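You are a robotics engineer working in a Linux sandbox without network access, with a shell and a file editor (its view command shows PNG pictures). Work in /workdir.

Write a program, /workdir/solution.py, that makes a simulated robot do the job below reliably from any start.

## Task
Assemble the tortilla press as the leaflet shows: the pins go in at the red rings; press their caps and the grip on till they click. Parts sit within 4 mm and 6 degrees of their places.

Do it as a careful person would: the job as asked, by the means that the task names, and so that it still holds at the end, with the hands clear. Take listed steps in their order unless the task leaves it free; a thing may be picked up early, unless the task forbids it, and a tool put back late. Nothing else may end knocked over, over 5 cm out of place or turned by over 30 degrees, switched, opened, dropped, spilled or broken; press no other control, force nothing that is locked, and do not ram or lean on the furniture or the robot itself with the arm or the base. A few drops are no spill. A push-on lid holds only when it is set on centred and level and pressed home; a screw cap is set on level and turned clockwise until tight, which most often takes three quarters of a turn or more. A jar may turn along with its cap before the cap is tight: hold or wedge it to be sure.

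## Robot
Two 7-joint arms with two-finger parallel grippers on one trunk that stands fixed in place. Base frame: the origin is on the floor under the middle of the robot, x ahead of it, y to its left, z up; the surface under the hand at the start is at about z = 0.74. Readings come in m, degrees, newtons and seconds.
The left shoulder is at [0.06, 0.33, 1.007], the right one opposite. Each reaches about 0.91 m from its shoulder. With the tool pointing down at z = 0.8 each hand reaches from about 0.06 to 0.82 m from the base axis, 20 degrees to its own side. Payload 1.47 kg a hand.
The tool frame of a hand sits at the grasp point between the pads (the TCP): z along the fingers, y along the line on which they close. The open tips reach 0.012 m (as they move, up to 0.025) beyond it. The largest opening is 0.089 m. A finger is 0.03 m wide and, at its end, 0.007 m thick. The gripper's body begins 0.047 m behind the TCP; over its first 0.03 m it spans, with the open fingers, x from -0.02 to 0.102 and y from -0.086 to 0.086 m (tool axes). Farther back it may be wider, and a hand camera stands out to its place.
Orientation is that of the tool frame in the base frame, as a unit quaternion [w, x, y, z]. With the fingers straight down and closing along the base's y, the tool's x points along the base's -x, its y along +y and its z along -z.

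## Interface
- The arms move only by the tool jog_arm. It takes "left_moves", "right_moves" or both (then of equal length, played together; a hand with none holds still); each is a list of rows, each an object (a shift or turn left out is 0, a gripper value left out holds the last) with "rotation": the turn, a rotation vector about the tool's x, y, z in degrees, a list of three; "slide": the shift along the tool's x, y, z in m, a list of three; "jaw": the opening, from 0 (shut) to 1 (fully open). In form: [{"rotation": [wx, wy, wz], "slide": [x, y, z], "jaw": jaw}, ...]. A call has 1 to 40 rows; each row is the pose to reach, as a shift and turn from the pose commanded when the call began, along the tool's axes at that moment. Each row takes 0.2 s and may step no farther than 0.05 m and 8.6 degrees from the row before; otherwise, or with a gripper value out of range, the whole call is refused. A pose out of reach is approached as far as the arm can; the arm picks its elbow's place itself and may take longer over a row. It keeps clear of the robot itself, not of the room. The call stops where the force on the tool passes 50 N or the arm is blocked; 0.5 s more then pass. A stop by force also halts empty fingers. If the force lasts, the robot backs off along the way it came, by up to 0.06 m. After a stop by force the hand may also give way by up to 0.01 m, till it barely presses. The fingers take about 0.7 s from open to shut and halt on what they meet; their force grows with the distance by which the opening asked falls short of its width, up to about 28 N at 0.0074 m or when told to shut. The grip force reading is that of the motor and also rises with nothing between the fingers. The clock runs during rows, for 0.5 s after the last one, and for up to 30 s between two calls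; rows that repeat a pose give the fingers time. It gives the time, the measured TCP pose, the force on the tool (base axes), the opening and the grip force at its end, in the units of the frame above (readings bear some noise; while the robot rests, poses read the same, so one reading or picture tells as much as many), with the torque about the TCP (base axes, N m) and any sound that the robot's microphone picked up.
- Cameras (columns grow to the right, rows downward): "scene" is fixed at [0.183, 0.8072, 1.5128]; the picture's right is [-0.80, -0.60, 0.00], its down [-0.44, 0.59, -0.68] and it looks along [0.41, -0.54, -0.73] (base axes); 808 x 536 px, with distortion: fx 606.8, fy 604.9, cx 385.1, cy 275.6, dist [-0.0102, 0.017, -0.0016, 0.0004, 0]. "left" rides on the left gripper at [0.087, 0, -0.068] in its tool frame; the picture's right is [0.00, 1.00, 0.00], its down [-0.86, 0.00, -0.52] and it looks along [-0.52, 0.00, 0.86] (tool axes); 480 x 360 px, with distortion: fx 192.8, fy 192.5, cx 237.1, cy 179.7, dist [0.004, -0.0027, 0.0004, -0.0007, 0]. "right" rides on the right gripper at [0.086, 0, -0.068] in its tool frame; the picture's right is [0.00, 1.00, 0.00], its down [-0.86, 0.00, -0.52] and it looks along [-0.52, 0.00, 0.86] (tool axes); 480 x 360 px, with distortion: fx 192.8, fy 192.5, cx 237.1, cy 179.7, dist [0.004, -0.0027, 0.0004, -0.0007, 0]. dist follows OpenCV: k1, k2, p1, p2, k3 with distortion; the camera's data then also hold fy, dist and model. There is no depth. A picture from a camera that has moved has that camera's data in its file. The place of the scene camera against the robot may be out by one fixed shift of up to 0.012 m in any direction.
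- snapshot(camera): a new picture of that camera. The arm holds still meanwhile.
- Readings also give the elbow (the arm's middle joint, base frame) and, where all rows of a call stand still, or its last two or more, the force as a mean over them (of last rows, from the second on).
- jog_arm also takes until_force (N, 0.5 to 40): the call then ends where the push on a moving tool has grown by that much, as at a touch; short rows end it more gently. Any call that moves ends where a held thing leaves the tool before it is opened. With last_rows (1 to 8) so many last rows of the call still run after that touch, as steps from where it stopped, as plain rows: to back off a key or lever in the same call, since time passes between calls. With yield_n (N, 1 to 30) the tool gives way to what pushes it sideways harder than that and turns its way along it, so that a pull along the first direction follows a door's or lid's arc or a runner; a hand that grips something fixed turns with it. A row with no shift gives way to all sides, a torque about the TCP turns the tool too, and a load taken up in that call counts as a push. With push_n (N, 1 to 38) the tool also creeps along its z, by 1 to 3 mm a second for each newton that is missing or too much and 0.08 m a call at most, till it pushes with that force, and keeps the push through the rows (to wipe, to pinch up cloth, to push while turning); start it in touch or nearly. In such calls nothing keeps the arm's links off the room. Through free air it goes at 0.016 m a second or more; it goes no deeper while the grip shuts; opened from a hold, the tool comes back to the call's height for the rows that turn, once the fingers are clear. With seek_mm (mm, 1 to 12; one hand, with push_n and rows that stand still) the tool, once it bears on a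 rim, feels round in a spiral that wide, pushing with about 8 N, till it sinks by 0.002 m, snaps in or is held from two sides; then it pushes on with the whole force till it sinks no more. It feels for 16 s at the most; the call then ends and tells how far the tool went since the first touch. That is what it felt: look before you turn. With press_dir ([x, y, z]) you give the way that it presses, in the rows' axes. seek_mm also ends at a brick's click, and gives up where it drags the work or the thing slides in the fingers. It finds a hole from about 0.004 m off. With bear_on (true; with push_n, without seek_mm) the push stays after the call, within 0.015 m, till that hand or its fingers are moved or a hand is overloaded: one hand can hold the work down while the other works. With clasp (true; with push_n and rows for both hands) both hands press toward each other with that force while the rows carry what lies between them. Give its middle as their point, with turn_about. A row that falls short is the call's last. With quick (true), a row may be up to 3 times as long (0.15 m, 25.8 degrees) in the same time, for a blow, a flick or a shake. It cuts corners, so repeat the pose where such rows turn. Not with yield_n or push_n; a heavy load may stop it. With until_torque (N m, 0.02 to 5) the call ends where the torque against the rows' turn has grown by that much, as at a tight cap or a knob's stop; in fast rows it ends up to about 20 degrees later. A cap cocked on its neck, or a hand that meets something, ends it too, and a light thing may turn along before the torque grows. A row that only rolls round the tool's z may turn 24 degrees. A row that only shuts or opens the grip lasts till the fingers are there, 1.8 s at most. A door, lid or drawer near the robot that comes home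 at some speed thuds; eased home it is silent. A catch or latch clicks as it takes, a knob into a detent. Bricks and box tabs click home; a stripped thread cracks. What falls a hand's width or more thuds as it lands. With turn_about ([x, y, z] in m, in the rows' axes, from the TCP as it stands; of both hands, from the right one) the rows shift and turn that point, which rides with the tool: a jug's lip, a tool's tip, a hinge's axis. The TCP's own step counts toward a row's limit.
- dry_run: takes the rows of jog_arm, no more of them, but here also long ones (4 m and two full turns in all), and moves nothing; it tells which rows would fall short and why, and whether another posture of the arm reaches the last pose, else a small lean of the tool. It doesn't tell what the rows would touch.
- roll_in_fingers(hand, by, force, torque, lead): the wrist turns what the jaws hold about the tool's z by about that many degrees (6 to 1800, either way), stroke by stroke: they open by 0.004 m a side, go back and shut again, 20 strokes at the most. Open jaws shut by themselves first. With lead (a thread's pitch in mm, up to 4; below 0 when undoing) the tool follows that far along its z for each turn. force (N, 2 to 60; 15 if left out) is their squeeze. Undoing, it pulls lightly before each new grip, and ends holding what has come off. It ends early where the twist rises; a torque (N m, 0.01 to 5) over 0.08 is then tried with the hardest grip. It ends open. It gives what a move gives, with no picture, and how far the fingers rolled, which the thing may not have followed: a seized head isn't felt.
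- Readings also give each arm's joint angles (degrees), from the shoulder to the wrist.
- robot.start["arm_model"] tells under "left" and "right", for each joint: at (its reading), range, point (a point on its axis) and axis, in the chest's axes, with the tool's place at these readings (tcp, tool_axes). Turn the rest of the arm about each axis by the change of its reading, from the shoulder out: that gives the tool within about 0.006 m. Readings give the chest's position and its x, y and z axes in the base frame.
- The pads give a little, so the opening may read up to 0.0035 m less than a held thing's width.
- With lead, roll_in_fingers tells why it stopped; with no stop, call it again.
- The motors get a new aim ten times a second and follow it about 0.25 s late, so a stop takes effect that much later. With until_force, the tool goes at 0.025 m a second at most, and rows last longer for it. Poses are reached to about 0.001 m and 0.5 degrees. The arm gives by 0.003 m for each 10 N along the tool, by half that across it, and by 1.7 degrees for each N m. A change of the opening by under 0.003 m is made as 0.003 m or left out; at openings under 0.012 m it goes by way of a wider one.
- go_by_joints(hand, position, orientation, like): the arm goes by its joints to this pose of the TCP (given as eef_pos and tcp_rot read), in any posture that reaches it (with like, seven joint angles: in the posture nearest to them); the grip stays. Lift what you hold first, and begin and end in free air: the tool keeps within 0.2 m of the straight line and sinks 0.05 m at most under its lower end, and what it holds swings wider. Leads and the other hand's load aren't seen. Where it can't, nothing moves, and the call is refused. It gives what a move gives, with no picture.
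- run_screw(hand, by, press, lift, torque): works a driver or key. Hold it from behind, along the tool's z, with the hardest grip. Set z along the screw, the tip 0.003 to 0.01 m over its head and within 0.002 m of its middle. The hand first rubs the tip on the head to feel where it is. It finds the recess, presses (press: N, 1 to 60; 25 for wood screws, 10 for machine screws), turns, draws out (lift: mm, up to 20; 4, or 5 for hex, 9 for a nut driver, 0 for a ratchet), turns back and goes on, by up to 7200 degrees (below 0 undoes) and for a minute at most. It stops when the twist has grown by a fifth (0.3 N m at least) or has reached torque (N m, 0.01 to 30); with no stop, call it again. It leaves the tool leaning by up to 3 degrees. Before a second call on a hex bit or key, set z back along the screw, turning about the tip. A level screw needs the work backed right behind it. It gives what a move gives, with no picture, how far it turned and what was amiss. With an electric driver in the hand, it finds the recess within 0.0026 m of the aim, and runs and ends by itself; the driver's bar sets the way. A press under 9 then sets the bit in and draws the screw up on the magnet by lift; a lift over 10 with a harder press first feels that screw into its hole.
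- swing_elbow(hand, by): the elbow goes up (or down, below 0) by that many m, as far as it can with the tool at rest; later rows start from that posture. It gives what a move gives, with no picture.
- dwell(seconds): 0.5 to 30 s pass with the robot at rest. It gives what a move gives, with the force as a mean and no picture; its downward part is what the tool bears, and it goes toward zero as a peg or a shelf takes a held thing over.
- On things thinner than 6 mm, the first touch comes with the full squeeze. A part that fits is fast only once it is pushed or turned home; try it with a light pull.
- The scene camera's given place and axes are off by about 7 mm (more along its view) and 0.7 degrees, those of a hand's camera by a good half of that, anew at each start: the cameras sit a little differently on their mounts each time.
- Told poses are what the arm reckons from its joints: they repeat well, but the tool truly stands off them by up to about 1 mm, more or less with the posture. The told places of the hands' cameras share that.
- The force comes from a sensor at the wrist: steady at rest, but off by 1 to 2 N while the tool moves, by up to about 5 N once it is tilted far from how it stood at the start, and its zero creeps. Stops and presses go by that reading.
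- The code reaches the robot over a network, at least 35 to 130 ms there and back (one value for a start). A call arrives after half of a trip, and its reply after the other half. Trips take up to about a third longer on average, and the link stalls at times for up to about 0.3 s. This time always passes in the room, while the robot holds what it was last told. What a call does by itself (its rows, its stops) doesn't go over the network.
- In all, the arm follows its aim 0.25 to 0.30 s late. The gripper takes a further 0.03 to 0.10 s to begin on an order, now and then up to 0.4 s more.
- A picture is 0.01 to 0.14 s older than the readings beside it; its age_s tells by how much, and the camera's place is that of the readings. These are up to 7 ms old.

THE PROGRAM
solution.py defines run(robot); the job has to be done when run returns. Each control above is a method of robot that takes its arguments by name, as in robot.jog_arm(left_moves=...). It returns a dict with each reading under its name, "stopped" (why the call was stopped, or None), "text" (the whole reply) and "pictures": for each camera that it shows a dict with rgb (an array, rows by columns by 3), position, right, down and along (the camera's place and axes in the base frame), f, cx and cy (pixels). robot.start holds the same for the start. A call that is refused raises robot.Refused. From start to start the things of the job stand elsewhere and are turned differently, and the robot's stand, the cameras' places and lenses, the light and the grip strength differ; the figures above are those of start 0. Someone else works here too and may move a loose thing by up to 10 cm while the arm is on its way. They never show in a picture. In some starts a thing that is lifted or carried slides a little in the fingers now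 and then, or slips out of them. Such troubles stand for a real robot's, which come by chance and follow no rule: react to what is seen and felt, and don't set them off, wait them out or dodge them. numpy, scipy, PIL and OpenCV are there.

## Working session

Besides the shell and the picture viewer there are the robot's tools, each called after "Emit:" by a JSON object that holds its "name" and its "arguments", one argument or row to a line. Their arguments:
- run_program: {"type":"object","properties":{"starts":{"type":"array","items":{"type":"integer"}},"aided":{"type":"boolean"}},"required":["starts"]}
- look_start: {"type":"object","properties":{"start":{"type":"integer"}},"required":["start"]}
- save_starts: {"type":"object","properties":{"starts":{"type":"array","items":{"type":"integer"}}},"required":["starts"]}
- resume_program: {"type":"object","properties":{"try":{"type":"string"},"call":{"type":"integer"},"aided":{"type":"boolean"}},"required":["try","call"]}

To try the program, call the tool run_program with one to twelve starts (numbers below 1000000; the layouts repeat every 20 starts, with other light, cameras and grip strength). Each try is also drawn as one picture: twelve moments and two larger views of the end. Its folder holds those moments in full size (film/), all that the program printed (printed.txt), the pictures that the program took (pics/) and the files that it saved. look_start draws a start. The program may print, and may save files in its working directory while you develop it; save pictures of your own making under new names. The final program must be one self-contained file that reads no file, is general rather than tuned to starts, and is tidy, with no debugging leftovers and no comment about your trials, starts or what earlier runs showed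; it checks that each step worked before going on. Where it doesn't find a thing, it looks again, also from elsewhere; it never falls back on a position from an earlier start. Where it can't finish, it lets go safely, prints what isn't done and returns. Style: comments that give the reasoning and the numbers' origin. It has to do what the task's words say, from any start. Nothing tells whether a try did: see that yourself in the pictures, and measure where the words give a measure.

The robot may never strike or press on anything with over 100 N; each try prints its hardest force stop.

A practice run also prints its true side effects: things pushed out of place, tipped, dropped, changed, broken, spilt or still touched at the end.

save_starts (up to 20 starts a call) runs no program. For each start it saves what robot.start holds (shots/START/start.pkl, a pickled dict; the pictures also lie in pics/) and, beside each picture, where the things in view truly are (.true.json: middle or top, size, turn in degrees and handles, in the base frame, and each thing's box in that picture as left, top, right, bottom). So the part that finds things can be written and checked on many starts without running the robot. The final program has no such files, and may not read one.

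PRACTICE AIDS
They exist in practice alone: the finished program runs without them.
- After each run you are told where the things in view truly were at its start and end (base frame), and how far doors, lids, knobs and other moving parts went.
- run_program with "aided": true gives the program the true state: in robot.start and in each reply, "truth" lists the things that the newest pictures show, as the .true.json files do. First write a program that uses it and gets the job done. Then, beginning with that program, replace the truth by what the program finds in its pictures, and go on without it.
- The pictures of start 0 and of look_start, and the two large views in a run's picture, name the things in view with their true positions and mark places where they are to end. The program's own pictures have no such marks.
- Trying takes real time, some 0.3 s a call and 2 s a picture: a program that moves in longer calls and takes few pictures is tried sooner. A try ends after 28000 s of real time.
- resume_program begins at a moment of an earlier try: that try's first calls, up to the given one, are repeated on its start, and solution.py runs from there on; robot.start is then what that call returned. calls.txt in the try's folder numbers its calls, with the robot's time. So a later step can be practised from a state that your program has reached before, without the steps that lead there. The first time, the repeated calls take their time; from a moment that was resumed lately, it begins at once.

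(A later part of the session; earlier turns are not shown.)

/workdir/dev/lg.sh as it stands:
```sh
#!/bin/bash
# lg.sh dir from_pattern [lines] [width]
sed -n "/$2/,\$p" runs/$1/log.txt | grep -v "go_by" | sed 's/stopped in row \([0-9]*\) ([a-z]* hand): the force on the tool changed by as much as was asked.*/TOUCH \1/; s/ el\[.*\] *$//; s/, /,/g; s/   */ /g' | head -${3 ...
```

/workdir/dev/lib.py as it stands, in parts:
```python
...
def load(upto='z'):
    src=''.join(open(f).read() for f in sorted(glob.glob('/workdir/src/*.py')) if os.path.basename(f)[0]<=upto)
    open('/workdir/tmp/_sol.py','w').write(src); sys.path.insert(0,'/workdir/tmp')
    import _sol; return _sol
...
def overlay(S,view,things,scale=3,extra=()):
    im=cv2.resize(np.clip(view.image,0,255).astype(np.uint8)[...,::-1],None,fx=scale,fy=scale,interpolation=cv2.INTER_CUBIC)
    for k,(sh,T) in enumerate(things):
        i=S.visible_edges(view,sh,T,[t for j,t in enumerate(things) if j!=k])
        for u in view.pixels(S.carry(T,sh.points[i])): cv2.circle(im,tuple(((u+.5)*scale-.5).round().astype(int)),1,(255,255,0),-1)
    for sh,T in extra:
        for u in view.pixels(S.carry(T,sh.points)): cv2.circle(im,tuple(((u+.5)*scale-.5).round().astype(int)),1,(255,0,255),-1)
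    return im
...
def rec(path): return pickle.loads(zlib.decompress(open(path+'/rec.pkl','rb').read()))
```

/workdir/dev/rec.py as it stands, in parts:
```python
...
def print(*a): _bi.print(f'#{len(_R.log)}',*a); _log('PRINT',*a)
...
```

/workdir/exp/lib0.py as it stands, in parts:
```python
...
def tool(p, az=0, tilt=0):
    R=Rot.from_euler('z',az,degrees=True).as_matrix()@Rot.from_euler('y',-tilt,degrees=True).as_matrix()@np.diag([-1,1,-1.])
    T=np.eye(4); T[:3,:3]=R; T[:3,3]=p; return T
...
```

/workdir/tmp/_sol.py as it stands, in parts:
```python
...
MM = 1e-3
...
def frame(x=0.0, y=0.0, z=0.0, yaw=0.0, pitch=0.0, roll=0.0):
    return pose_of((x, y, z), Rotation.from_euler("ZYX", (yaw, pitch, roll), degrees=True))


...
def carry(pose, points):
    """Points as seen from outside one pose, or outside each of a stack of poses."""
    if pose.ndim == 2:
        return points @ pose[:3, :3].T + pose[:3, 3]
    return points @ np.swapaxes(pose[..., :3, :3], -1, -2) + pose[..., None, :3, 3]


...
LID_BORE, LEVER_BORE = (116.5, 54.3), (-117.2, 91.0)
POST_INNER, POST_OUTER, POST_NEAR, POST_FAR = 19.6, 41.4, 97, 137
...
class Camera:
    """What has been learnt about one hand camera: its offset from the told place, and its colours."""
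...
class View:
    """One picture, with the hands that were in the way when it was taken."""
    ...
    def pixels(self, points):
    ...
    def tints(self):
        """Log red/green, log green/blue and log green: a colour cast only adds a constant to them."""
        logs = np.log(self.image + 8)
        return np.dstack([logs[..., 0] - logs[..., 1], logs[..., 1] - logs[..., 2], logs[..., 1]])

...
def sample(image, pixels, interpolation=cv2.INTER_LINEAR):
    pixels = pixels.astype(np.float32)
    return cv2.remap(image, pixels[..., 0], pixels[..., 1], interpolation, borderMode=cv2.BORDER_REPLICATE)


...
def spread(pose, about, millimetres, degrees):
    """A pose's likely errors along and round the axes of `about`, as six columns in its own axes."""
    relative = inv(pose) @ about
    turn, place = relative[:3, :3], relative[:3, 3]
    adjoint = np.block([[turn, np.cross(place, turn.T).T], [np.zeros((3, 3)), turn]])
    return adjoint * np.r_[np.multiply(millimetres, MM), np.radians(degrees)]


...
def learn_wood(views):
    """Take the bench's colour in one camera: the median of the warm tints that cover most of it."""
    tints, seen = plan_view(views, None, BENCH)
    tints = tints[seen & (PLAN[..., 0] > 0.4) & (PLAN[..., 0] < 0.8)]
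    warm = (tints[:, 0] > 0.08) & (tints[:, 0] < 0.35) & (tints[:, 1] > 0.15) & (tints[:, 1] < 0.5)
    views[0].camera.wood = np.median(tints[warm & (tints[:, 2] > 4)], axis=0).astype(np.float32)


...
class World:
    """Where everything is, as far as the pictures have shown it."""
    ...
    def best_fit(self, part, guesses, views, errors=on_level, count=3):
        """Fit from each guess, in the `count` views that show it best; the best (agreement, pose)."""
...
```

View /workdir/tmp/a.png

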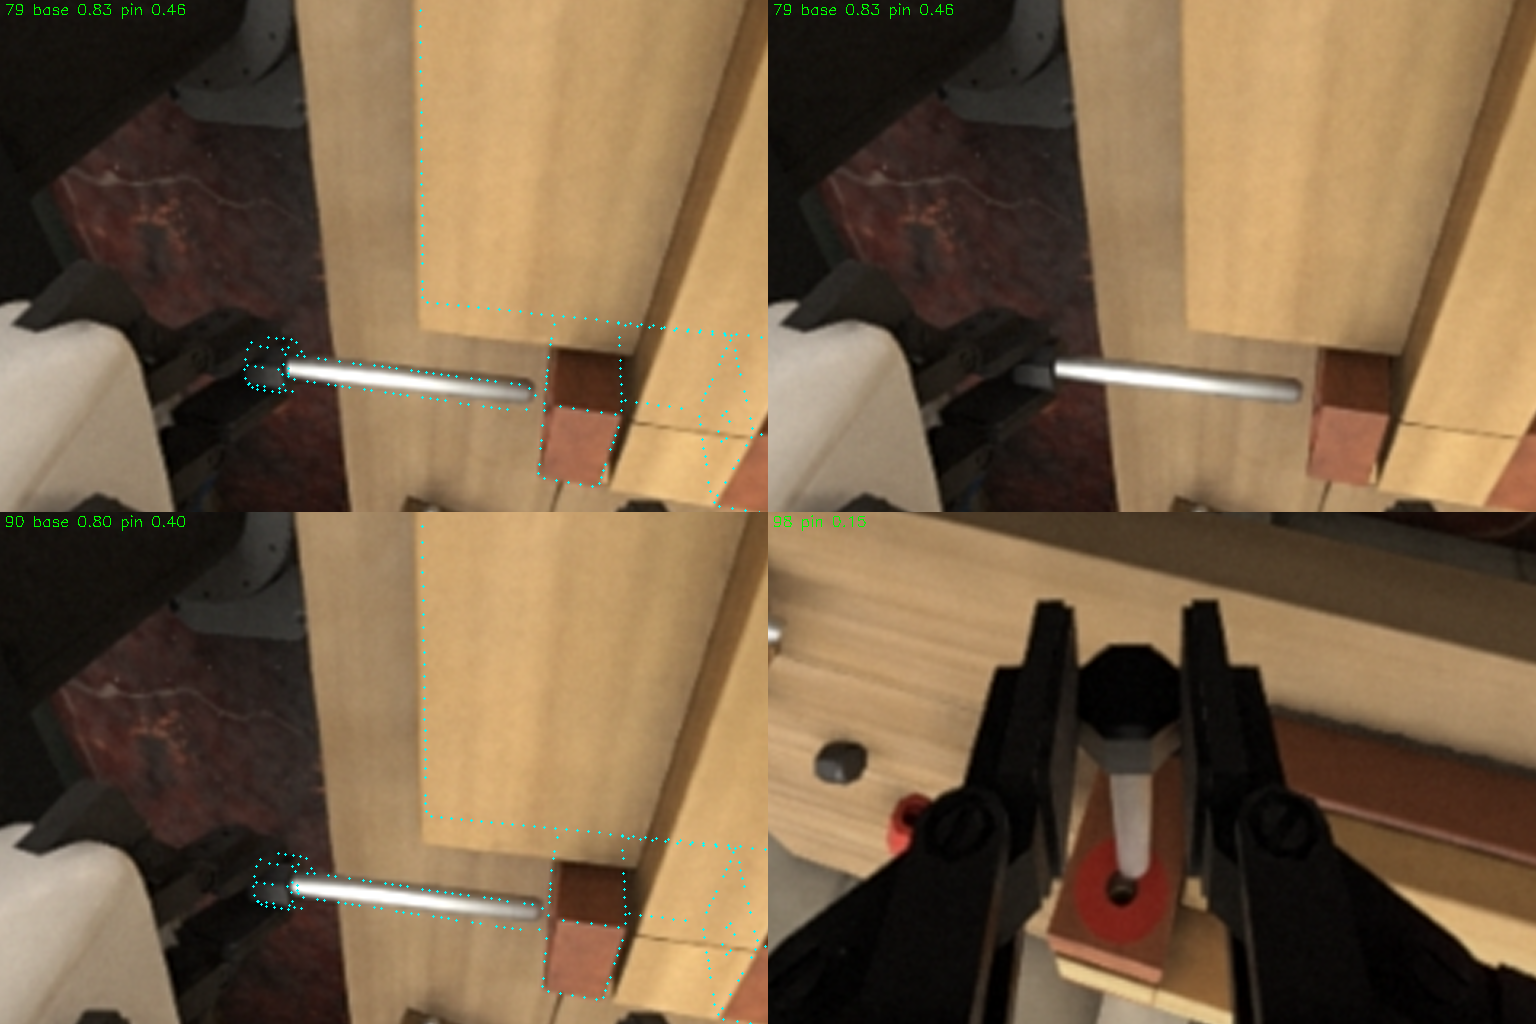

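```bash
cd /workdir && dev/lg.sh 008_start23 "STEP lid's pin" 400 130 | grep -v "fit base" | sed -n '1,32p'; echo ...; dev/lg.sh 008_start23 "EXAMINE.*" 400 130 | sed -n "/DONE lid's pin/,\$p" | head -120
```

```text
STEP lid's pin
 PLAN pin right [477.5,-255.9,776.3] 92/15 -> [693.9,5.2,809.5] 91/21 final
 PICK pin
 # 58 t129 jog L [401.2,520.3,1000.8] 130/0 w88.4 F[-0.17,-0.2,0.19]
 # 61 t136 jog R [478.3,-267.7,890.7] 92/15 w29.5 F[-0.19,-0.73,0.35]
 # 62 t140 jog 10.0 R [477.4,-267.6,819.2] 92/15 w29.5 F[-0.26,-0.57,0.52] 
 # 63 snap right
 fit pin 0.45 [1.7,-0.5,-0.1] [0.0,0.0,0.9]
 # 64 t144 jog 10.0 R [478.6,-253.6,776.4] 93/15 w29.5 F[-0.1,-0.77,0.44] 
 # 65 t145 jog R [478.7,-253.6,776.5] 93/15 w21.2 F[-0.14,-0.87,0.61]
 # 66 t151 jog 10.0 R [478.9,-254.1,902.8] 93/15 w21.2 F[-0.32,-0.71,-0.21] 
 # 68 t154 jog R [690.9,-112.0,906.4] 91/21 w21.2 F[0.37,-0.6,-0.4]
 # 69 t159 jog 10.0 R [691.4,-111.9,809.8] 90/21 w21.2 F[0.11,-1.06,-0.31] 
 # 70 snap right
 fit pin 0.43 [0.7,0.2,-0.4] [0.0,1.0,0.0]
 fit pin 0.52 [0.9,0.1,-0.5] [0.0,3.5,0.0]
 # 72 t165 jog L [644.2,72.4,919.0] 60/40 w88.4 F[0.71,-0.51,0.39]
 # 73 t166 jog 10.0 L [643.7,72.1,915.9] 60/40 w88.4 F[0.21,-0.6,0.31] 
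 # 74 snap left
 GUIDE [116.6,0.5,3.3]
 # 75 snap left
 fit pin 0.44 [-1.9,-0.3,0.5] [-0.1,-0.4,-0.6]
 fit pin 0.47 [-2.9,-0.9,-1.6] [-0.1,-2.2,-0.1]
 sight [118.1,0.7,3.0]
 # 76 t168 jog 4.0 R [691.0,-98.2,810.0] 92/23 w21.2 F[-0.09,-1.13,-0.37] 
 # 77 snap left
 fit pin 0.38 [0.1,0.0,-0.5] [-0.1,0.0,-0.0]
 fit pin 0.44 [-2.4,-1.7,-4.9] [-0.1,0.3,0.0]
 sight [103.5,0.1,0.2]
 # 78 t170 jog 4.0 R [692.4,-92.4,809.1] 91/23 w21.2 F[-0.2,-1.4,0.0] TOUCH 6
 # 79 t172 jog 10.0 R [691.6,-96.9,808.9] 91/23 w21.2 F[0.16,-1.03,-0.35] 
 # 80 snap left
...
DONE lid's pin [0.2 1.2 0.4]
STEP lid's pin's cap
 FIND_MOUTH cap
 # 119 t250 jog 10.0 L [648.3,141.1,896.5] 120/20 w88.4 F[-0.23,-0.36,0.4] 
 # 121 t255 jog L [403.0,520.7,1002.0] 130/0 w88.4 F[-0.11,-0.16,0.2]
 # 122 t256 jog 10.0 L [400.0,519.3,1000.1] 130/0 w88.4 F[-0.16,-0.14,0.06] 
 # 125 t263 jog R [684.5,-263.4,906.0] -120/20 w88.4 F[-0.17,-0.53,1.49]
 # 126 t267 jog 10.0 R [684.8,-264.4,813.5] -120/20 w88.4 F[-0.34,-0.92,1.41] 
 # 127 snap right
 fit cap 0.75 [-0.4,-0.4,-0.1] [0.0,-0.0,-1.1]
 shade (0.046670716255903244,np.float64(1.0))
 # 128 t272 jog 10.0 R [684.9,-264.4,904.6] -120/20 w88.4 F[-0.51,-0.78,1.63] 
 # 130 t279 jog R [686.2,-277.5,905.0] 120/20 w88.4 F[-0.05,-1.19,0.74]
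 # 131 t283 jog 10.0 R [684.1,-276.8,812.9] 120/20 w88.4 F[-0.13,-1.2,0.76] 
 # 132 snap right
 fit cap 0.56 [-0.4,-0.3,0.4] [-0.0,0.0,-0.4]
 shade (0.48096197843551636,np.float64(1.0))
 PLAN cap right [703.3,-269.7,772.8] 171/15 -> [519.9,-71.2,772.7] -60/15 stage
 PICK cap
 # 133 t289 jog 10.0 R [685.0,-277.7,905.3] 120/20 w88.4 F[-0.23,-1.03,0.62] 
 # 135 t294 jog R [691.8,-267.3,889.9] 171/15 w29.2 F[-0.32,-0.98,1.16]
 # 136 t298 jog 10.0 R [691.3,-268.6,816.9] 171/15 w29.2 F[-0.53,-0.87,1.49] 
 # 137 snap right
 fit cap 0.54 [-0.3,0.0,-0.0] [-0.0,-0.0,0.2]
 # 138 t301 jog 10.0 R [703.4,-268.6,772.3] 171/15 w29.2 F[-0.43,-1.08,1.32] 
 # 139 t303 jog R [703.3,-268.6,772.3] 171/15 w20.0 F[-0.49,-1.11,1.34]
 LAY_DOWN cap
 # 140 t309 jog 10.0 R [703.6,-269.0,907.5] 171/15 w20.0 F[-0.42,-0.87,1.14] 
 # 142 t316 jog R [520.3,-71.2,907.5] -60/15 w20.0 F[-0.56,-0.55,0.82]
 # 143 t321 jog 10.0 R [520.1,-70.8,801.8] -60/15 w20.0 F[-0.51,-0.73,1.11] 
 # 144 snap right
 fit cap 0.29 [0.1,-0.4,-0.0] [0.3,0.0,0.0]
 fit cap 0.36 [0.1,-0.8,-0.9] [0.8,0.0,0.0]
 # 145 t324 jog 4.0 R [520.3,-70.1,772.2] -60/15 w20.0 F[-0.38,-0.61,2.13] 
 # 146 t325 jog R [519.9,-70.5,771.8] -60/15 w25.2 F[-0.44,-0.74,1.35]
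 # 147 t328 jog 10.0 R [525.2,-81.0,815.8] -60/15 w25.2 F[-0.6,-0.84,1.05] 
 PLAN cap left [510.1,-75.7,770.7] 30/15 -> [696.1,135.9,813.4] -93/21 final
 PICK cap
 # 148 t333 jog 10.0 R [525.5,-80.8,902.2] -60/15 w25.2 F[-0.62,-0.91,0.9] 
 # 150 t337 jog R [399.8,-519.5,1001.2] -130/0 w25.2 F[-0.72,-1.5,1.34]
 # 153 t345 jog L [498.6,-82.1,890.6] 30/15 w30.1 F[0.2,-0.04,0.01]
 # 154 t349 jog 10.0 L [500.3,-81.4,814.3] 30/15 w30.1 F[-0.09,-0.34,0.27] 
 # 155 snap left
 fit cap 0.53 [-0.4,0.3,-0.2] [-0.0,0.0,0.1]
 # 156 t353 jog 10.0 L [509.8,-75.3,771.4] 30/15 w30.1 F[0.09,0.1,-0.1] 
 # 157 t354 jog L [509.8,-75.3,771.5] 30/15 w21.6 F[0.07,0.17,0.01]
 # 158 t360 jog 10.0 L [510.1,-75.3,906.7] 30/15 w21.6 F[0.13,-0.16,0.05] 
 # 160 t368 jog L [638.9,95.2,912.0] -167/17 w21.2 F[-0.01,-0.22,0.21]
 # 161 t371 jog L [696.2,170.6,906.4] -93/21 w21.2 F[0.16,-0.47,0.08]
 # 162 t376 jog 10.0 L [696.6,170.7,814.5] -93/21 w21.2 F[0.05,-0.07,0.36] 
 # 163 snap left
 fit cap 0.43 [0.5,-0.0,0.5] [0.0,0.4,-0.0]
 fit cap 0.43 [1.3,-0.0,0.0] [0.0,0.6,-0.0]
 # 165 t383 jog R [646.8,48.2,918.9] -60/40 w88.7 F[0.33,-1.43,-0.02]
 # 166 snap right
 GUIDE [34.6,0.5,0.4]
 # 167 snap right
 fit base 0.74 [-0.1,0.6,-0.2] [0.1,0.1,0.1]
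 fit base 0.74 [0.1,0.5,-0.0] [0.0,0.0,0.1]
 fit cap 0.64 [-0.7,0.4,0.4] [-0.0,-0.0,-0.0]
 fit cap 0.52 [0.4,-0.1,2.3] [0.0,4.5,0.1]
 sight [35.1,0.3,0.3]
 # 168 t386 jog 4.0 L [696.2,152.6,814.1] -93/22 w21.2 F[0.13,0.16,-0.12] 
 # 169 snap right
 fit base 0.74 [0.3,0.0,-0.2] [0.1,0.1,0.1]
 fit base 0.73 [0.5,-0.2,-0.0] [0.0,0.0,0.1]
 fit cap 0.50 [0.2,0.1,-0.1] [-0.0,0.4,0.0]
 fit cap 0.76 [0.4,-0.0,0.5] [-0.0,2.2,0.0]
 sight [16.6,0.8,2.0]
 BACK_UP [16.6,0.8,2.0]
 # 171 t394 jog R [684.5,-16.3,908.5] 132/25 w0.0 F[-0.14,-1.57,0.56]
 # 172 t396 jog R [692.3,-32.5,903.2] 91/21 w0.0 F[0.13,-1.37,0.4]
 # 173 t401 jog 10.0 R [692.6,-32.4,813.4] 91/21 w0.0 F[-0.03,-1.59,0.37] 
 # 174 t404 jog 4.0 R [693.7,-8.8,812.7] 91/21 w0.0 F[0.15,-2.74,0.42] 
 # 175 snap left
 # 176 snap right
 # 177 t406 jog 4.0 L [696.7,146.0,813.5] -94/23 w21.2 F[0.0,-0.2,0.3] TOUCH 6
 # 178 t407 jog 10.0 L [696.9,151.6,813.4] -94/23 w21.2 F[-0.12,0.1,0.54] 
 # 179 t409 jog 4.0 L [697.4,146.8,813.6] -93/23 w21.2 F[-0.3,1.1,0.0] TOUCH 5
 # 180 t410 jog 10.0 L [698.6,152.0,813.4] -93/23 w21.2 F[-0.21,0.06,0.07] 
 # 181 t412 jog 4.0 L [695.3,142.3,813.3] -94/23 w21.2 F[0.6,-1.2,1.6] TOUCH 8
 PRESS [5.5,1.2,0.5]
 # 182 t414 jog L [695.1,142.8,813.3] -94/23 w21.2 F[1.38,0.35,2.16] R [694.0,-9.5,812.9] 91/21 w0.0 F[-0.03,-1.35,0.36] 
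 # 183 t415 jog L [695.3,142.0,813.1] -94/23 w21.2 F[0.84,0.98,2.73] R [693.8,-9.5,813.1] 91/21 w0.0 F[0.0,-1.58,0.39] 
 # 184 t416 jog L [695.3,141.8,813.2] -93/23 w21.2 F[1.3,1.71,2.64] R [693.8,-9.6,813.1] 91/21 w0.0 F[0.03,-2.04,0.43] 
 # 185 t418 jog L [695.2,140.9,813.3] -93/23 w21.2 F[1.2,2.12,3.05] R [693.9,-9.7,813.2] 91/21 w0.0 F[0.07,-2.59,0.5] 
 # 186 t420 jog L [695.3,140.0,813.4] -93/23 w21.2 F[0.52,2.75,3.23] R [693.8,-9.8,813.3] 91/21 w0.0 F[0.08,-2.97,0.64] 
 # 187 t421 jog L [695.4,138.4,813.4] -93/23 w21.2 F[0.88,2.78,3.29] R [693.8,-9.7,813.3] 91/21 w0.0 F[0.1,-3.24,0.78] 
 # 188 t422 jog L [695.0,136.4,813.4] -94/23 w21.2 F[0.58,1.59,3.26] R [693.8,-9.7,813.4] 91/21 w0.0 F[0.11,-3.13,0.83] 
 # 189 t424 jog L [694.9,136.3,813.4] -93/23 w21.2 F[1.35,2.42,2.83] R [693.8,-9.7,813.3] 91/21 w0.0 F[0.1,-3.13,0.82] 
 # 190 t425 jog L [695.1,135.9,813.3] -93/23 w21.2 F[-0.15,3.53,4.41] R [693.8,-10.0,813.4] 91/21 w0.0 F[-0.05,-3.59,0.92] 
 # 191 t427 jog L [695.0,135.3,813.3] -93/23 w21.2 F[0.52,4.45,3.44] R [694.0,-10.5,813.3] 91/21 w0.0 F[-0.2,-4.27,1.03] 
 # 192 t428 jog L [695.1,135.1,813.3] -93/23 w21.2 F[-0.18,4.99,4.52] R [694.0,-10.6,813.3] 91/21 w0.0 F[-0.91,-5.61,1.2] 
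 # 193 t430 jog L [695.2,134.8,813.3] -93/23 w21.2 F[-0.54,5.85,4.06] R [694.0,-10.6,813.3] 91/21 w0.0 F[-1.11,-5.7,1.21] 
 # 194 t431 jog L [695.2,134.8,813.3] -93/23 w21.2 F[-1.23,7.5,5.41] R [694.0,-10.7,813.3] 91/21 w0.0 F[-1.03,-5.81,1.23] 
 # 195 t433 jog L [695.3,134.8,813.4] -93/23 w21.2 F[-2.4,8.64,6.02] R [694.0,-10.7,813.3] 91/21 w0.0 F[-1.05,-5.86,1.18] 
 # 196 t434 jog L [695.3,134.8,813.4] -93/23 w21.2 F[-2.3,9.87,6.13] R [693.9,-10.7,813.4] 91/21 w0.0 F[-0.85,-6.28,1.02] 
 # 197 t436 jog L [695.3,134.7,813.4] -93/23 w21.2 F[-1.97,11.03,6.04] R [693.9,-10.7,813.4] 91/21 w0.0 F[-0.7,-6.49,0.95] 
 # 198 t437 jog L [695.4,134.7,813.4] -93/23 w21.2 F[-3.07,12.12,6.59] R [693.9,-10.7,813.4] 91/21 w0.0 F[-0.65,-6.55,0.9] 
 # 199 t438 jog L [695.4,134.6,813.5] -93/23 w21.2 F[-3.04,13.29,6.69] R [693.9,-10.7,813.4] 91/21 w0.0 F[-0.76,-6.59,0.93] 
 # 200 t440 jog L [695.4,134.6,813.5] -93/23 w21.2 F[-3.97,14.41,7.04] R [694.0,-10.7,813.3] 91/21 w0.0 F[-2.29,-7.46,1.6] 
 # 201 t441 jog L [695.4,134.5,813.5] -93/22 w21.2 F[-3.82,15.59,7.14] R [694.0,-10.7,813.3] 91/21 w0.0 F[-2.48,-8.32,1.75] 
 # 202 t443 jog L [695.5,134.4,813.5] -93/22 w21.2 F[-4.98,16.68,7.63] R [694.0,-10.7,813.4] 91/21 w0.0 F[-2.43,-8.3,1.8] 
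 # 203 t444 jog L [695.5,134.4,813.5] -93/22 w21.2 F[-4.78,17.84,7.69] R [694.0,-10.7,813.3] 91/21 w0.0 F[-2.46,-8.33,1.76] 
 # 204 t446 jog L [696.3,134.0,813.4] -93/22 w21.2 F[-4.74,18.21,7.67] R [694.1,-11.2,813.3] 91/21 w0.0 F[-2.31,-8.84,1.94] 
 # 205 t447 jog L [696.3,133.9,813.4] -93/22 w21.2 F[-4.39,18.92,7.61] R [694.1,-11.3,813.3] 91/21 w0.0 F[-2.31,-8.99,1.93] 
 # 206 t449 jog L [696.6,132.9,813.7] -93/22 w21.2 F[-3.67,19.64,7.23] R [694.2,-11.8,813.6] 91/21 w0.0 F[-2.46,-9.6,1.99] 
 # 207 t450 jog L [696.7,132.9,813.7] -93/22 w21.2 F[-3.95,19.98,7.38] R [694.2,-11.9,813.6] 91/21 w0.0 F[-2.48,-9.75,2.05] 
 # 208 t452 jog L [697.1,132.3,813.6] -93/22 w21.2 F[-3.2,20.75,7.19] R [694.2,-12.3,813.6] 91/21 w0.0 F[-2.03,-10.55,2.0] 
 # 209 t453 jog L [697.7,131.7,813.5] -93/22 w21.2 F[-3.67,21.33,7.23] R [694.4,-13.0,813.5] 91/21 w0.0 F[-3.12,-11.74,2.47] 
 # 210 t454 jog L [697.7,131.6,813.5] -93/22 w21.2 F[-3.44,22.14,7.16] R [694.4,-13.0,813.5] 91/21 w0.0 F[-3.62,-12.15,2.64] 
 # 211 t456 jog L [697.7,131.4,813.6] -93/22 w21.2 F[-2.85,23.12,7.07] R [694.4,-13.1,813.5] 91/21 w0.0 F[-3.66,-12.34,2.65] 
 # 212 t457 jog L [698.3,130.4,813.8] -93/22 w21.2 F[-2.29,23.15,7.2] R [694.7,-13.9,813.3] 91/21 w0.0 F[-3.82,-13.15,2.75] 
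 # 213 t459 jog L [698.4,130.1,813.8] -92/22 w21.2 F[-1.28,23.74,5.93] R [694.8,-14.2,813.3] 91/21 w0.0 F[-4.04,-13.59,2.9] 
 # 214 t460 jog L [698.4,130.0,813.8] -92/22 w21.2 F[-0.09,24.06,5.46] R [694.8,-14.2,813.3] 91/21 w0.0 F[-4.14,-13.68,2.91] 
 # 215 t462 jog L [699.2,129.0,813.8] -92/22 w21.2 F[-0.35,24.45,5.36] R [694.9,-14.9,813.5] 90/20 w0.0 F[-4.16,-14.48,3.03] 
 # 216 t463 jog L [699.2,128.9,813.9] -92/22 w21.2 F[0.38,25.12,5.21] R [694.9,-15.0,813.5] 91/20 w0.0 F[-4.37,-14.69,3.06] 
 # 217 t465 jog L [699.4,127.8,814.0] -92/22 w21.2 F[0.11,25.1,5.34] R [695.1,-15.2,813.5] 90/20 w0.0 F[-4.89,-15.79,3.33] heard: 
 # 218 t466 jog L [699.4,127.7,814.0] -92/22 w21.2 F[0.34,26.43,5.23] R [695.1,-15.3,813.4] 90/20 w0.0 F[-4.55,-15.67,3.1] 
 # 219 t468 jog L [700.0,127.1,814.0] -92/22 w21.2 F[-0.05,26.94,5.46] R [695.2,-16.1,813.4] 90/20 w0.0 F[-4.6,-16.18,3.23] 
```

```bash
cd /workdir && grep -h "heard" runs/008_start23/log.txt | sed 's/.*heard/heard/' | head; sed -n '/# 226 /,$p' runs/008_start23/log.txt | cut -c1-220; python dev/show.py runs/008_start23 3.0 2 169@120,80,360,240r 175@120,170,360,330r 176@120,170,360,330r 132@120,100,360,260r
```

```text
heard: snap
  # 226 t478 jog   L [701.9, 122.4, 814.0] -92/22 w21.2 F[2.65, 31.53, 4.99] R [696.6, -20.0, 812.9] 90/20 w0.0 F[-5.85, -21.73, 4.58] 
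  # 227 t479 jog   L [701.1, 119.3, 814.0] -93/22 w21.2 F[6.22, 21.79, 2.39] R [695.3, -23.7, 812.7] 90/21 w0.0 F[-2.12, -14.1, 2.0] 
  # 228 t480 jog   L [700.1, 119.2, 812.3] -93/22 w26.8 F[5.07, 21.19, 1.85] el[0.28, 0.28, 1.2] 
  # 229 t482 jog 10.0  L [699.2, 119.9, 811.7] -92/22 w25.6 F[1.0, 1.4, 0.4] stopped in row 1 (left hand): the force on the tool changed by as much as was asked; the commanded pose now lies on the row's line, as far alon
PRINT lid's pin's cap: the left hand met something on its way
  # 230 t484 jog 20  L [687.7, 132.1, 854.1] -92/22 w25.6 F[0.04, -0.12, -0.3] 
PRINT lid's pin's cap: there is no way to take the cap
PRINT lid's pin's cap: there is no way to take the cap
FAILED lid's pin's cap [-16.6   5.7   1.9]
PRINT calls 230 real 629 cpu 32
```

View /workdir/tmp/a.png

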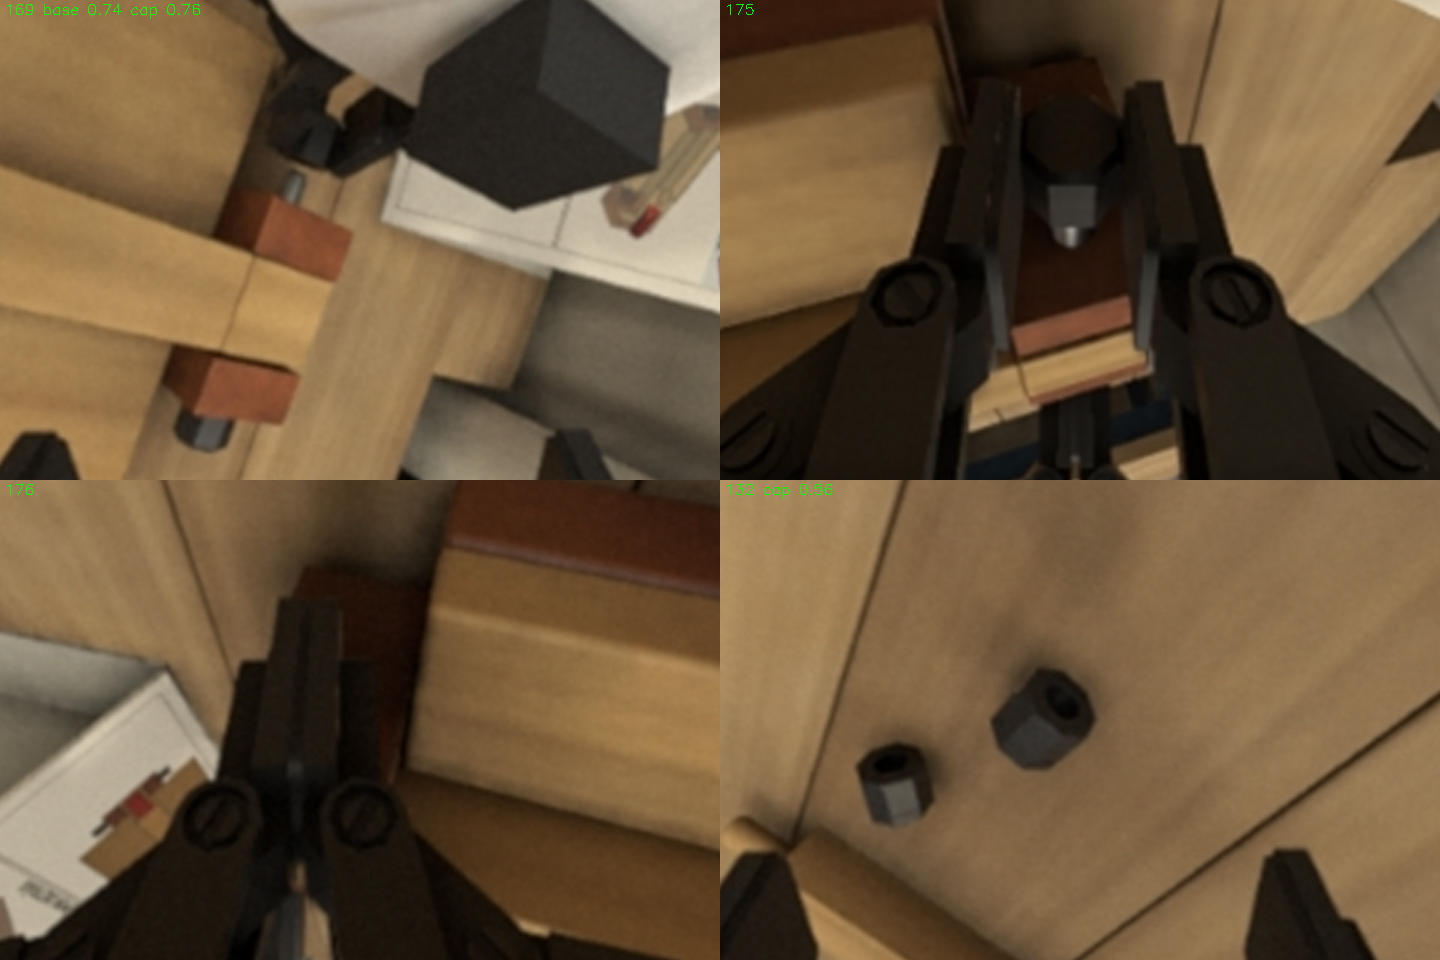

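```bash
cd /workdir && cat dev/lib.py && cat > dev/t9.py <<'E'
import sys; sys.path.insert(0,'dev')
from lib import *
S=load('h'); globals().update({k:v for k,v in vars(S).items() if not k.startswith('__')})
def own_views(d,name='pin',limit=4):
    s,log=rec(d); fits=pickle.load(open(d+'/fits.pkl','rb')); out=[]; grasp=None
    for n,(nm,k,r) in enumerate(log,1):
        if nm!='snapshot': continue
        c=k['camera']; last=[x[2] for x in log[:n] if x[0]=='jog_arm'][-1]; wd=last[c+'_width']
        f=[f for f in fits if f[1]==[n] and f[3]==name]
        if not f or not 0.018<wd<0.026: continue
        cam=Camera(); cam.offset=f[0][2][0]; v=View(r['pictures'][c],cam,wd); v.n=n
        v0=View(s['pictures'][c],cam,.089); learn_wood([v0])
        if grasp is None: grasp=inv(f[0][6])@v.tool
        last=lambda p:[f for f in fits if f[3]==p and f[0]<n and f[4]>0.6][-1][5]
        out.append((v,grasp,last('base'),last('lid')))
    return out[:limit]
if __name__=='__main__':
  w=World(); pin=w.pins[0]; ims=[]
  for d in ('007_start23','008_start23','007_start28','008_start28'):
    for v,g,base,lid in own_views('runs/'+d,limit=2):
        w.base.pose,w.lid.pose=base,lid; nominal=v.tool@inv(g); pivot=v.tool@frame(z=0.015); res=[]
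        for dz,dp in ((0,0),(0,3),(0,-3),(0,7),(0,-7),(3,0),(-3,2)):
            guess=pivot@frame(z=dz*MM,pitch=dp)@inv(pivot)@nominal; pin.pose=guess
            fit,pose=w.best_fit(pin,[guess],[v],lambda _:spread(guess,pivot,(4,.2,5),(.05,9,.05)))
            tip=(carry(inv(nominal)@pose,np.array([0.107,0,0]))-(0.107,0,0))*1000; res.append(f'{tip[0]:.1f},{tip[2]:.1f}({fit:.2f})')
            if (dz,dp)==(0,0): keep=pose
        print(d,v.n,*res)
        c=v.pixels(carry(keep,np.array([[0.06,0,0]])))[0].astype(int); v.image=255*(v.image/255)**.7
        ims.append(overlay(S,v,[(pin.shape,keep)],4)[(c[1]-70)*4:(c[1]+45)*4,(c[0]-45)*4:(c[0]+45)*4])
  ims=[cv2.resize(i,(360,460)) for i in ims]; cv2.imwrite('tmp/a.png',np.vstack([np.hstack(ims[:4]),np.hstack(ims[4:8])]))
E
python dev/t9.py
```

```text
import sys,glob,pickle,json,os,time
ns={}
def load(upto='z'):
    src=''.join(open(f).read() for f in sorted(glob.glob('/workdir/src/*.py')) if os.path.basename(f)[0]<=upto)
    open('/workdir/tmp/_sol.py','w').write(src); sys.path.insert(0,'/workdir/tmp')
    import _sol; return _sol
def truth(i):
    th={}
    for c in('scene','left','right'):
        for t in json.load(open(f'/workdir/shots/{i%20}/pics/000_{c}.true.json'))['things']: th[t['name'],tuple(t['centre'])]=t
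    return list(th.values())
import numpy as np, cv2
def overlay(S,view,things,scale=3,extra=()):
    im=cv2.resize(np.clip(view.image,0,255).astype(np.uint8)[...,::-1],None,fx=scale,fy=scale,interpolation=cv2.INTER_CUBIC)
    for k,(sh,T) in enumerate(things):
        i=S.visible_edges(view,sh,T,[t for j,t in enumerate(things) if j!=k])
        for u in view.pixels(S.carry(T,sh.points[i])): cv2.circle(im,tuple(((u+.5)*scale-.5).round().astype(int)),1,(255,255,0),-1)
    for sh,T in extra:
        for u in view.pixels(S.carry(T,sh.points)): cv2.circle(im,tuple(((u+.5)*scale-.5).round().astype(int)),1,(255,0,255),-1)
    return im
NAMES={'base':'press base','lid':'press lid','lever':'press lever','grip':'lever grip','pin':'hinge pin','cap':'end cap','pin rest':'pin rest'}
CENTRE={'lid':(0,.02,0),'lever':(0,.014,0),'pin':(.05,0,0)}; YAW={'pin':180,'cap':-99,'grip':-90}
def true_pose(S,name,t):
    z={'pin':.7603,'cap':.7505,'grip':.7525}.get(name,.74)
    return S.frame(*t['centre'][:2],z,t['yaw']+YAW.get(name,0))@S.frame(*-np.array(CENTRE.get(name,(0,0,0))))
def errors(S,w,i):
    out=[]
    for p in w.parts+[w.rest]:
        if p.pose is None: out.append(f'{p.name}:MISSING'); continue
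        T=min((true_pose(S,p.name,t) for t in truth(i) if t['name']==NAMES[p.name]),key=lambda T:np.linalg.norm(T[:3,3]-p.pose[:3,3]))
        d=np.linalg.norm(T[:3,3]-p.pose[:3,3])*1000; a=S.wrap(S.heading(p.pose[:,0])-S.heading(T[:,0]))
        if p.name in('cap','grip','pin rest'): a=(a+90)%180-90
        out.append(f'{p.name[-4:]}:{d:.1f}/{a:.0f}'+('!!' if d>5 or abs(a)>(8 if p.name!='cap' else 99) else ''))
    return ' '.join(out)
import zlib
def rec(path): return pickle.loads(zlib.decompress(open(path+'/rec.pkl','rb').read()))
007_start23 75 1.0,1.7(0.57) 1.1,1.8(0.57) 1.1,1.7(0.57) 1.2,1.7(0.57) 1.1,3.0(0.54) 1.9,2.9(0.56) 0.9,3.1(0.55)
007_start23 77 1.9,1.4(0.51) 1.9,1.4(0.51) 1.9,1.4(0.50) 1.9,1.4(0.50) 1.9,1.5(0.52) 2.5,3.5(0.52) 1.8,1.4(0.51)
008_start23 70 0.7,-7.0(0.52) 0.7,-7.0(0.52) 0.7,-7.0(0.52) 0.7,-7.0(0.53) 0.7,-7.0(0.52) 0.8,-7.1(0.52) 0.6,-7.0(0.52)
008_start23 95 -0.4,0.6(0.54) 1.0,-7.0(0.55) 0.3,-1.7(0.48) 1.6,0.1(0.52) 0.7,-2.3(0.48) 0.6,-1.8(0.48) 0.1,-1.7(0.48)
007_start28 71 0.6,0.5(0.56) 0.6,0.5(0.55) 0.6,0.5(0.56) 0.6,0.5(0.55) 0.6,0.5(0.56) 0.7,0.5(0.56) 0.5,0.6(0.56)
007_start28 73 -0.0,3.1(0.53) -0.1,3.1(0.53) 0.2,2.3(0.54) 0.3,1.4(0.55) 0.3,1.5(0.55) 0.3,3.0(0.53) -0.2,3.1(0.53)
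008_start28 72 1.1,0.1(0.57) 1.1,0.1(0.57) 1.1,0.1(0.57) 1.1,0.1(0.57) 1.1,0.1(0.57) 1.2,0.1(0.57) 1.0,0.1(0.57)
008_start28 98 1.2,3.1(0.57) -1.4,8.5(0.55) 2.7,11.3(0.48) 1.2,3.0(0.57) 1.1,3.1(0.57) -1.4,8.5(0.55) -1.3,7.6(0.53)
```

View /workdir/tmp/a.png

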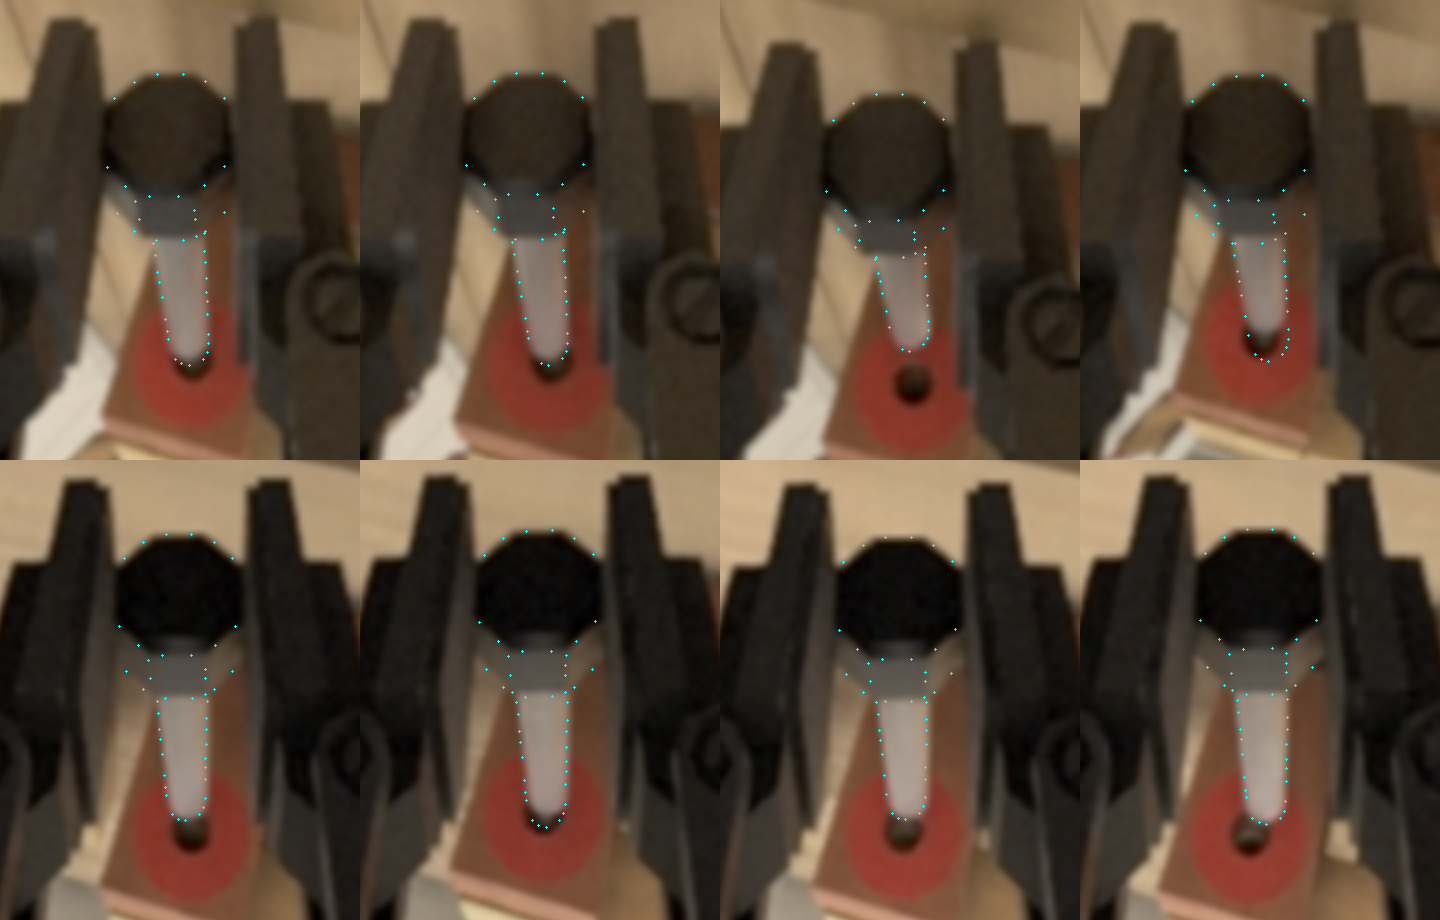

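```bash
cd /workdir && cat > dev/t10.py <<'E'
import sys; sys.path.insert(0,'dev')
from t9 import *
ims=[]
for d in ('007_start23','008_start23','007_start28','008_start28'):
    for v,g,base,lid in own_views('runs/'+d,limit=3):
        c=np.array([POST_OUTER,*LID_BORE])*MM; best=[]
        ring=lambda r:np.c_[np.zeros(24),np.cos(np.arange(24)*np.pi/12),np.sin(np.arange(24)*np.pi/12)]*r*MM
        red=v.tints[...,0]
        for dy in np.arange(-5,5.1,.25):
            for dz in np.arange(-5,5.1,.25):
                p=c+(0,dy*MM,dz*MM); a,b=(sample(red,v.pixels(carry(base,p+ring(r)))[None])[0] for r in (15.3,17.7))
                best.append((np.clip(a-b,0,.3).sum(),dy,dz))
        print(d,v.n,np.round(max(best),2))
E
python dev/t10.py
```

```text
007_start23 75 [5.57 0.5  0.75]
007_start23 77 [5.44 0.25 0.75]
007_start23 80 [ 5.45 -0.25  0.75]
008_start23 70 [5.95 0.75 1.25]
008_start23 95 [5.82 0.   0.5 ]
007_start28 71 [ 6.   -1.    1.25]
007_start28 73 [ 6.05 -0.25  1.5 ]
007_start28 84 [ 5.99 -1.75  1.25]
008_start28 72 [ 5.99 -0.75  2.  ]
008_start28 98 [ 5.96 -0.25  1.25]
008_start28 121 [ 5.93 -0.5   1.5 ]
```

```bash
cd /workdir && python - <<'E'
import sys; sys.path.insert(0,'dev')
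from lib import *
s,log=rec('runs/008_start23'); r=log[216][2]; print([k for k in r if not k.startswith(('left','right'))]); print({k:r[k] for k in r if 'hear' in k or 'sound' in k}); print(r['text'][-200:])
E
dev/lg.sh 008_start23 "PRINT lid's pin:" 60 130 | grep -v "fit base" | sed -n '12,40p'
```

```text
['stopped', 'text', 'time_s', 'chest position', 'chest axes', 'heard', 'pictures']
{'heard': 'snap'}
0.0]
right joints allow a turn about the tool's z of: [90.0, -310.0]
chest position: [-0.0004, 0.0001, 1.0069]
chest axes: [[1.0, 0.0, 0.0003], [0.0, 1.0, -0.0002], [-0.0003, 0.0002, 1.0]]
heard: snap
 fit pin 0.45 [-0.2,-0.1,-0.3] [-0.1,-0.3,-0.5]
 fit pin 0.45 [-1.0,-0.6,-1.8] [-0.1,-1.4,-0.1]
 sight [118.2,0.5,0.7]
 # 100 t210 jog 4.0 R [690.9,-98.2,810.6] 92/23 w21.2 F[0.06,-1.06,-0.31] 
 # 101 snap left
 fit pin 0.41 [-0.4,-0.1,-0.4] [-0.1,-0.0,-0.0]
 fit pin 0.43 [-1.4,-0.7,-2.2] [-0.1,-0.3,0.1]
 sight [103.4,0.3,0.1]
 # 102 t216 jog 4.0 R [693.0,-28.5,810.2] 92/23 w21.2 F[1.9,-0.2,0.5] TOUCH 26
 # 103 t218 jog 10.0 R [693.2,-34.4,809.9] 92/23 w21.2 F[0.75,-0.41,0.0] 
 # 104 t220 jog 4.0 R [692.9,-25.0,810.7] 92/22 w21.2 F[2.7,0.3,0.0] TOUCH 7
 # 105 t221 jog 10.0 R [692.3,-31.0,810.8] 92/22 w21.2 F[4.61,-0.41,-0.03] 
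 # 106 t223 jog 4.0 R [693.3,-26.4,810.3] 92/23 w21.2 F[1.7,-0.7,0.5] TOUCH 5
 # 107 t224 jog 10.0 R [692.9,-31.8,810.4] 92/23 w21.6 F[2.16,-1.36,0.4] 
 # 108 t228 jog 4.0 R [693.6,5.3,811.0] 92/23 w21.6 F[3.15,-2.12,-0.13] 
 # 109 t229 jog R [692.3,6.3,811.9] 92/23 w26.5 F[1.35,-0.76,0.59]
 # 110 t232 jog 10.0 R [681.6,-7.4,852.8] 92/23 w26.5 F[0.22,-0.86,0.28] 
 EXAMINE [-0.1,0.6,0.2]
 # 111 t235 jog 10.0 R [681.4,-7.8,907.8] 92/23 w26.5 F[0.16,-0.82,0.11] 
 # 113 t241 jog R [400.4,-520.5,999.4] -130/0 w26.5 F[-0.55,-0.62,1.03]
 # 116 t246 jog L [649.7,140.6,896.5] 120/20 w88.4 F[0.05,-0.52,0.31]
 # 117 t248 jog 10.0 L [648.3,141.0,884.0] 120/20 w88.4 F[0.33,-0.42,0.02] 
 # 118 snap left
 fit lid 0.82 [-0.3,-1.1,1.1] [-0.2,-0.2,0.5]
 fit lid 0.84 [-0.3,-1.1,1.4] [-0.2,-0.3,0.5]
 fit pin 0.75 [-0.2,1.2,-0.1] [0.1,0.3,-0.3]
 fit pin 0.75 [-0.5,1.1,0.0] [0.2,0.1,-0.3]
DONE lid's pin [0.2 1.2 0.4]
STEP lid's pin's cap
```

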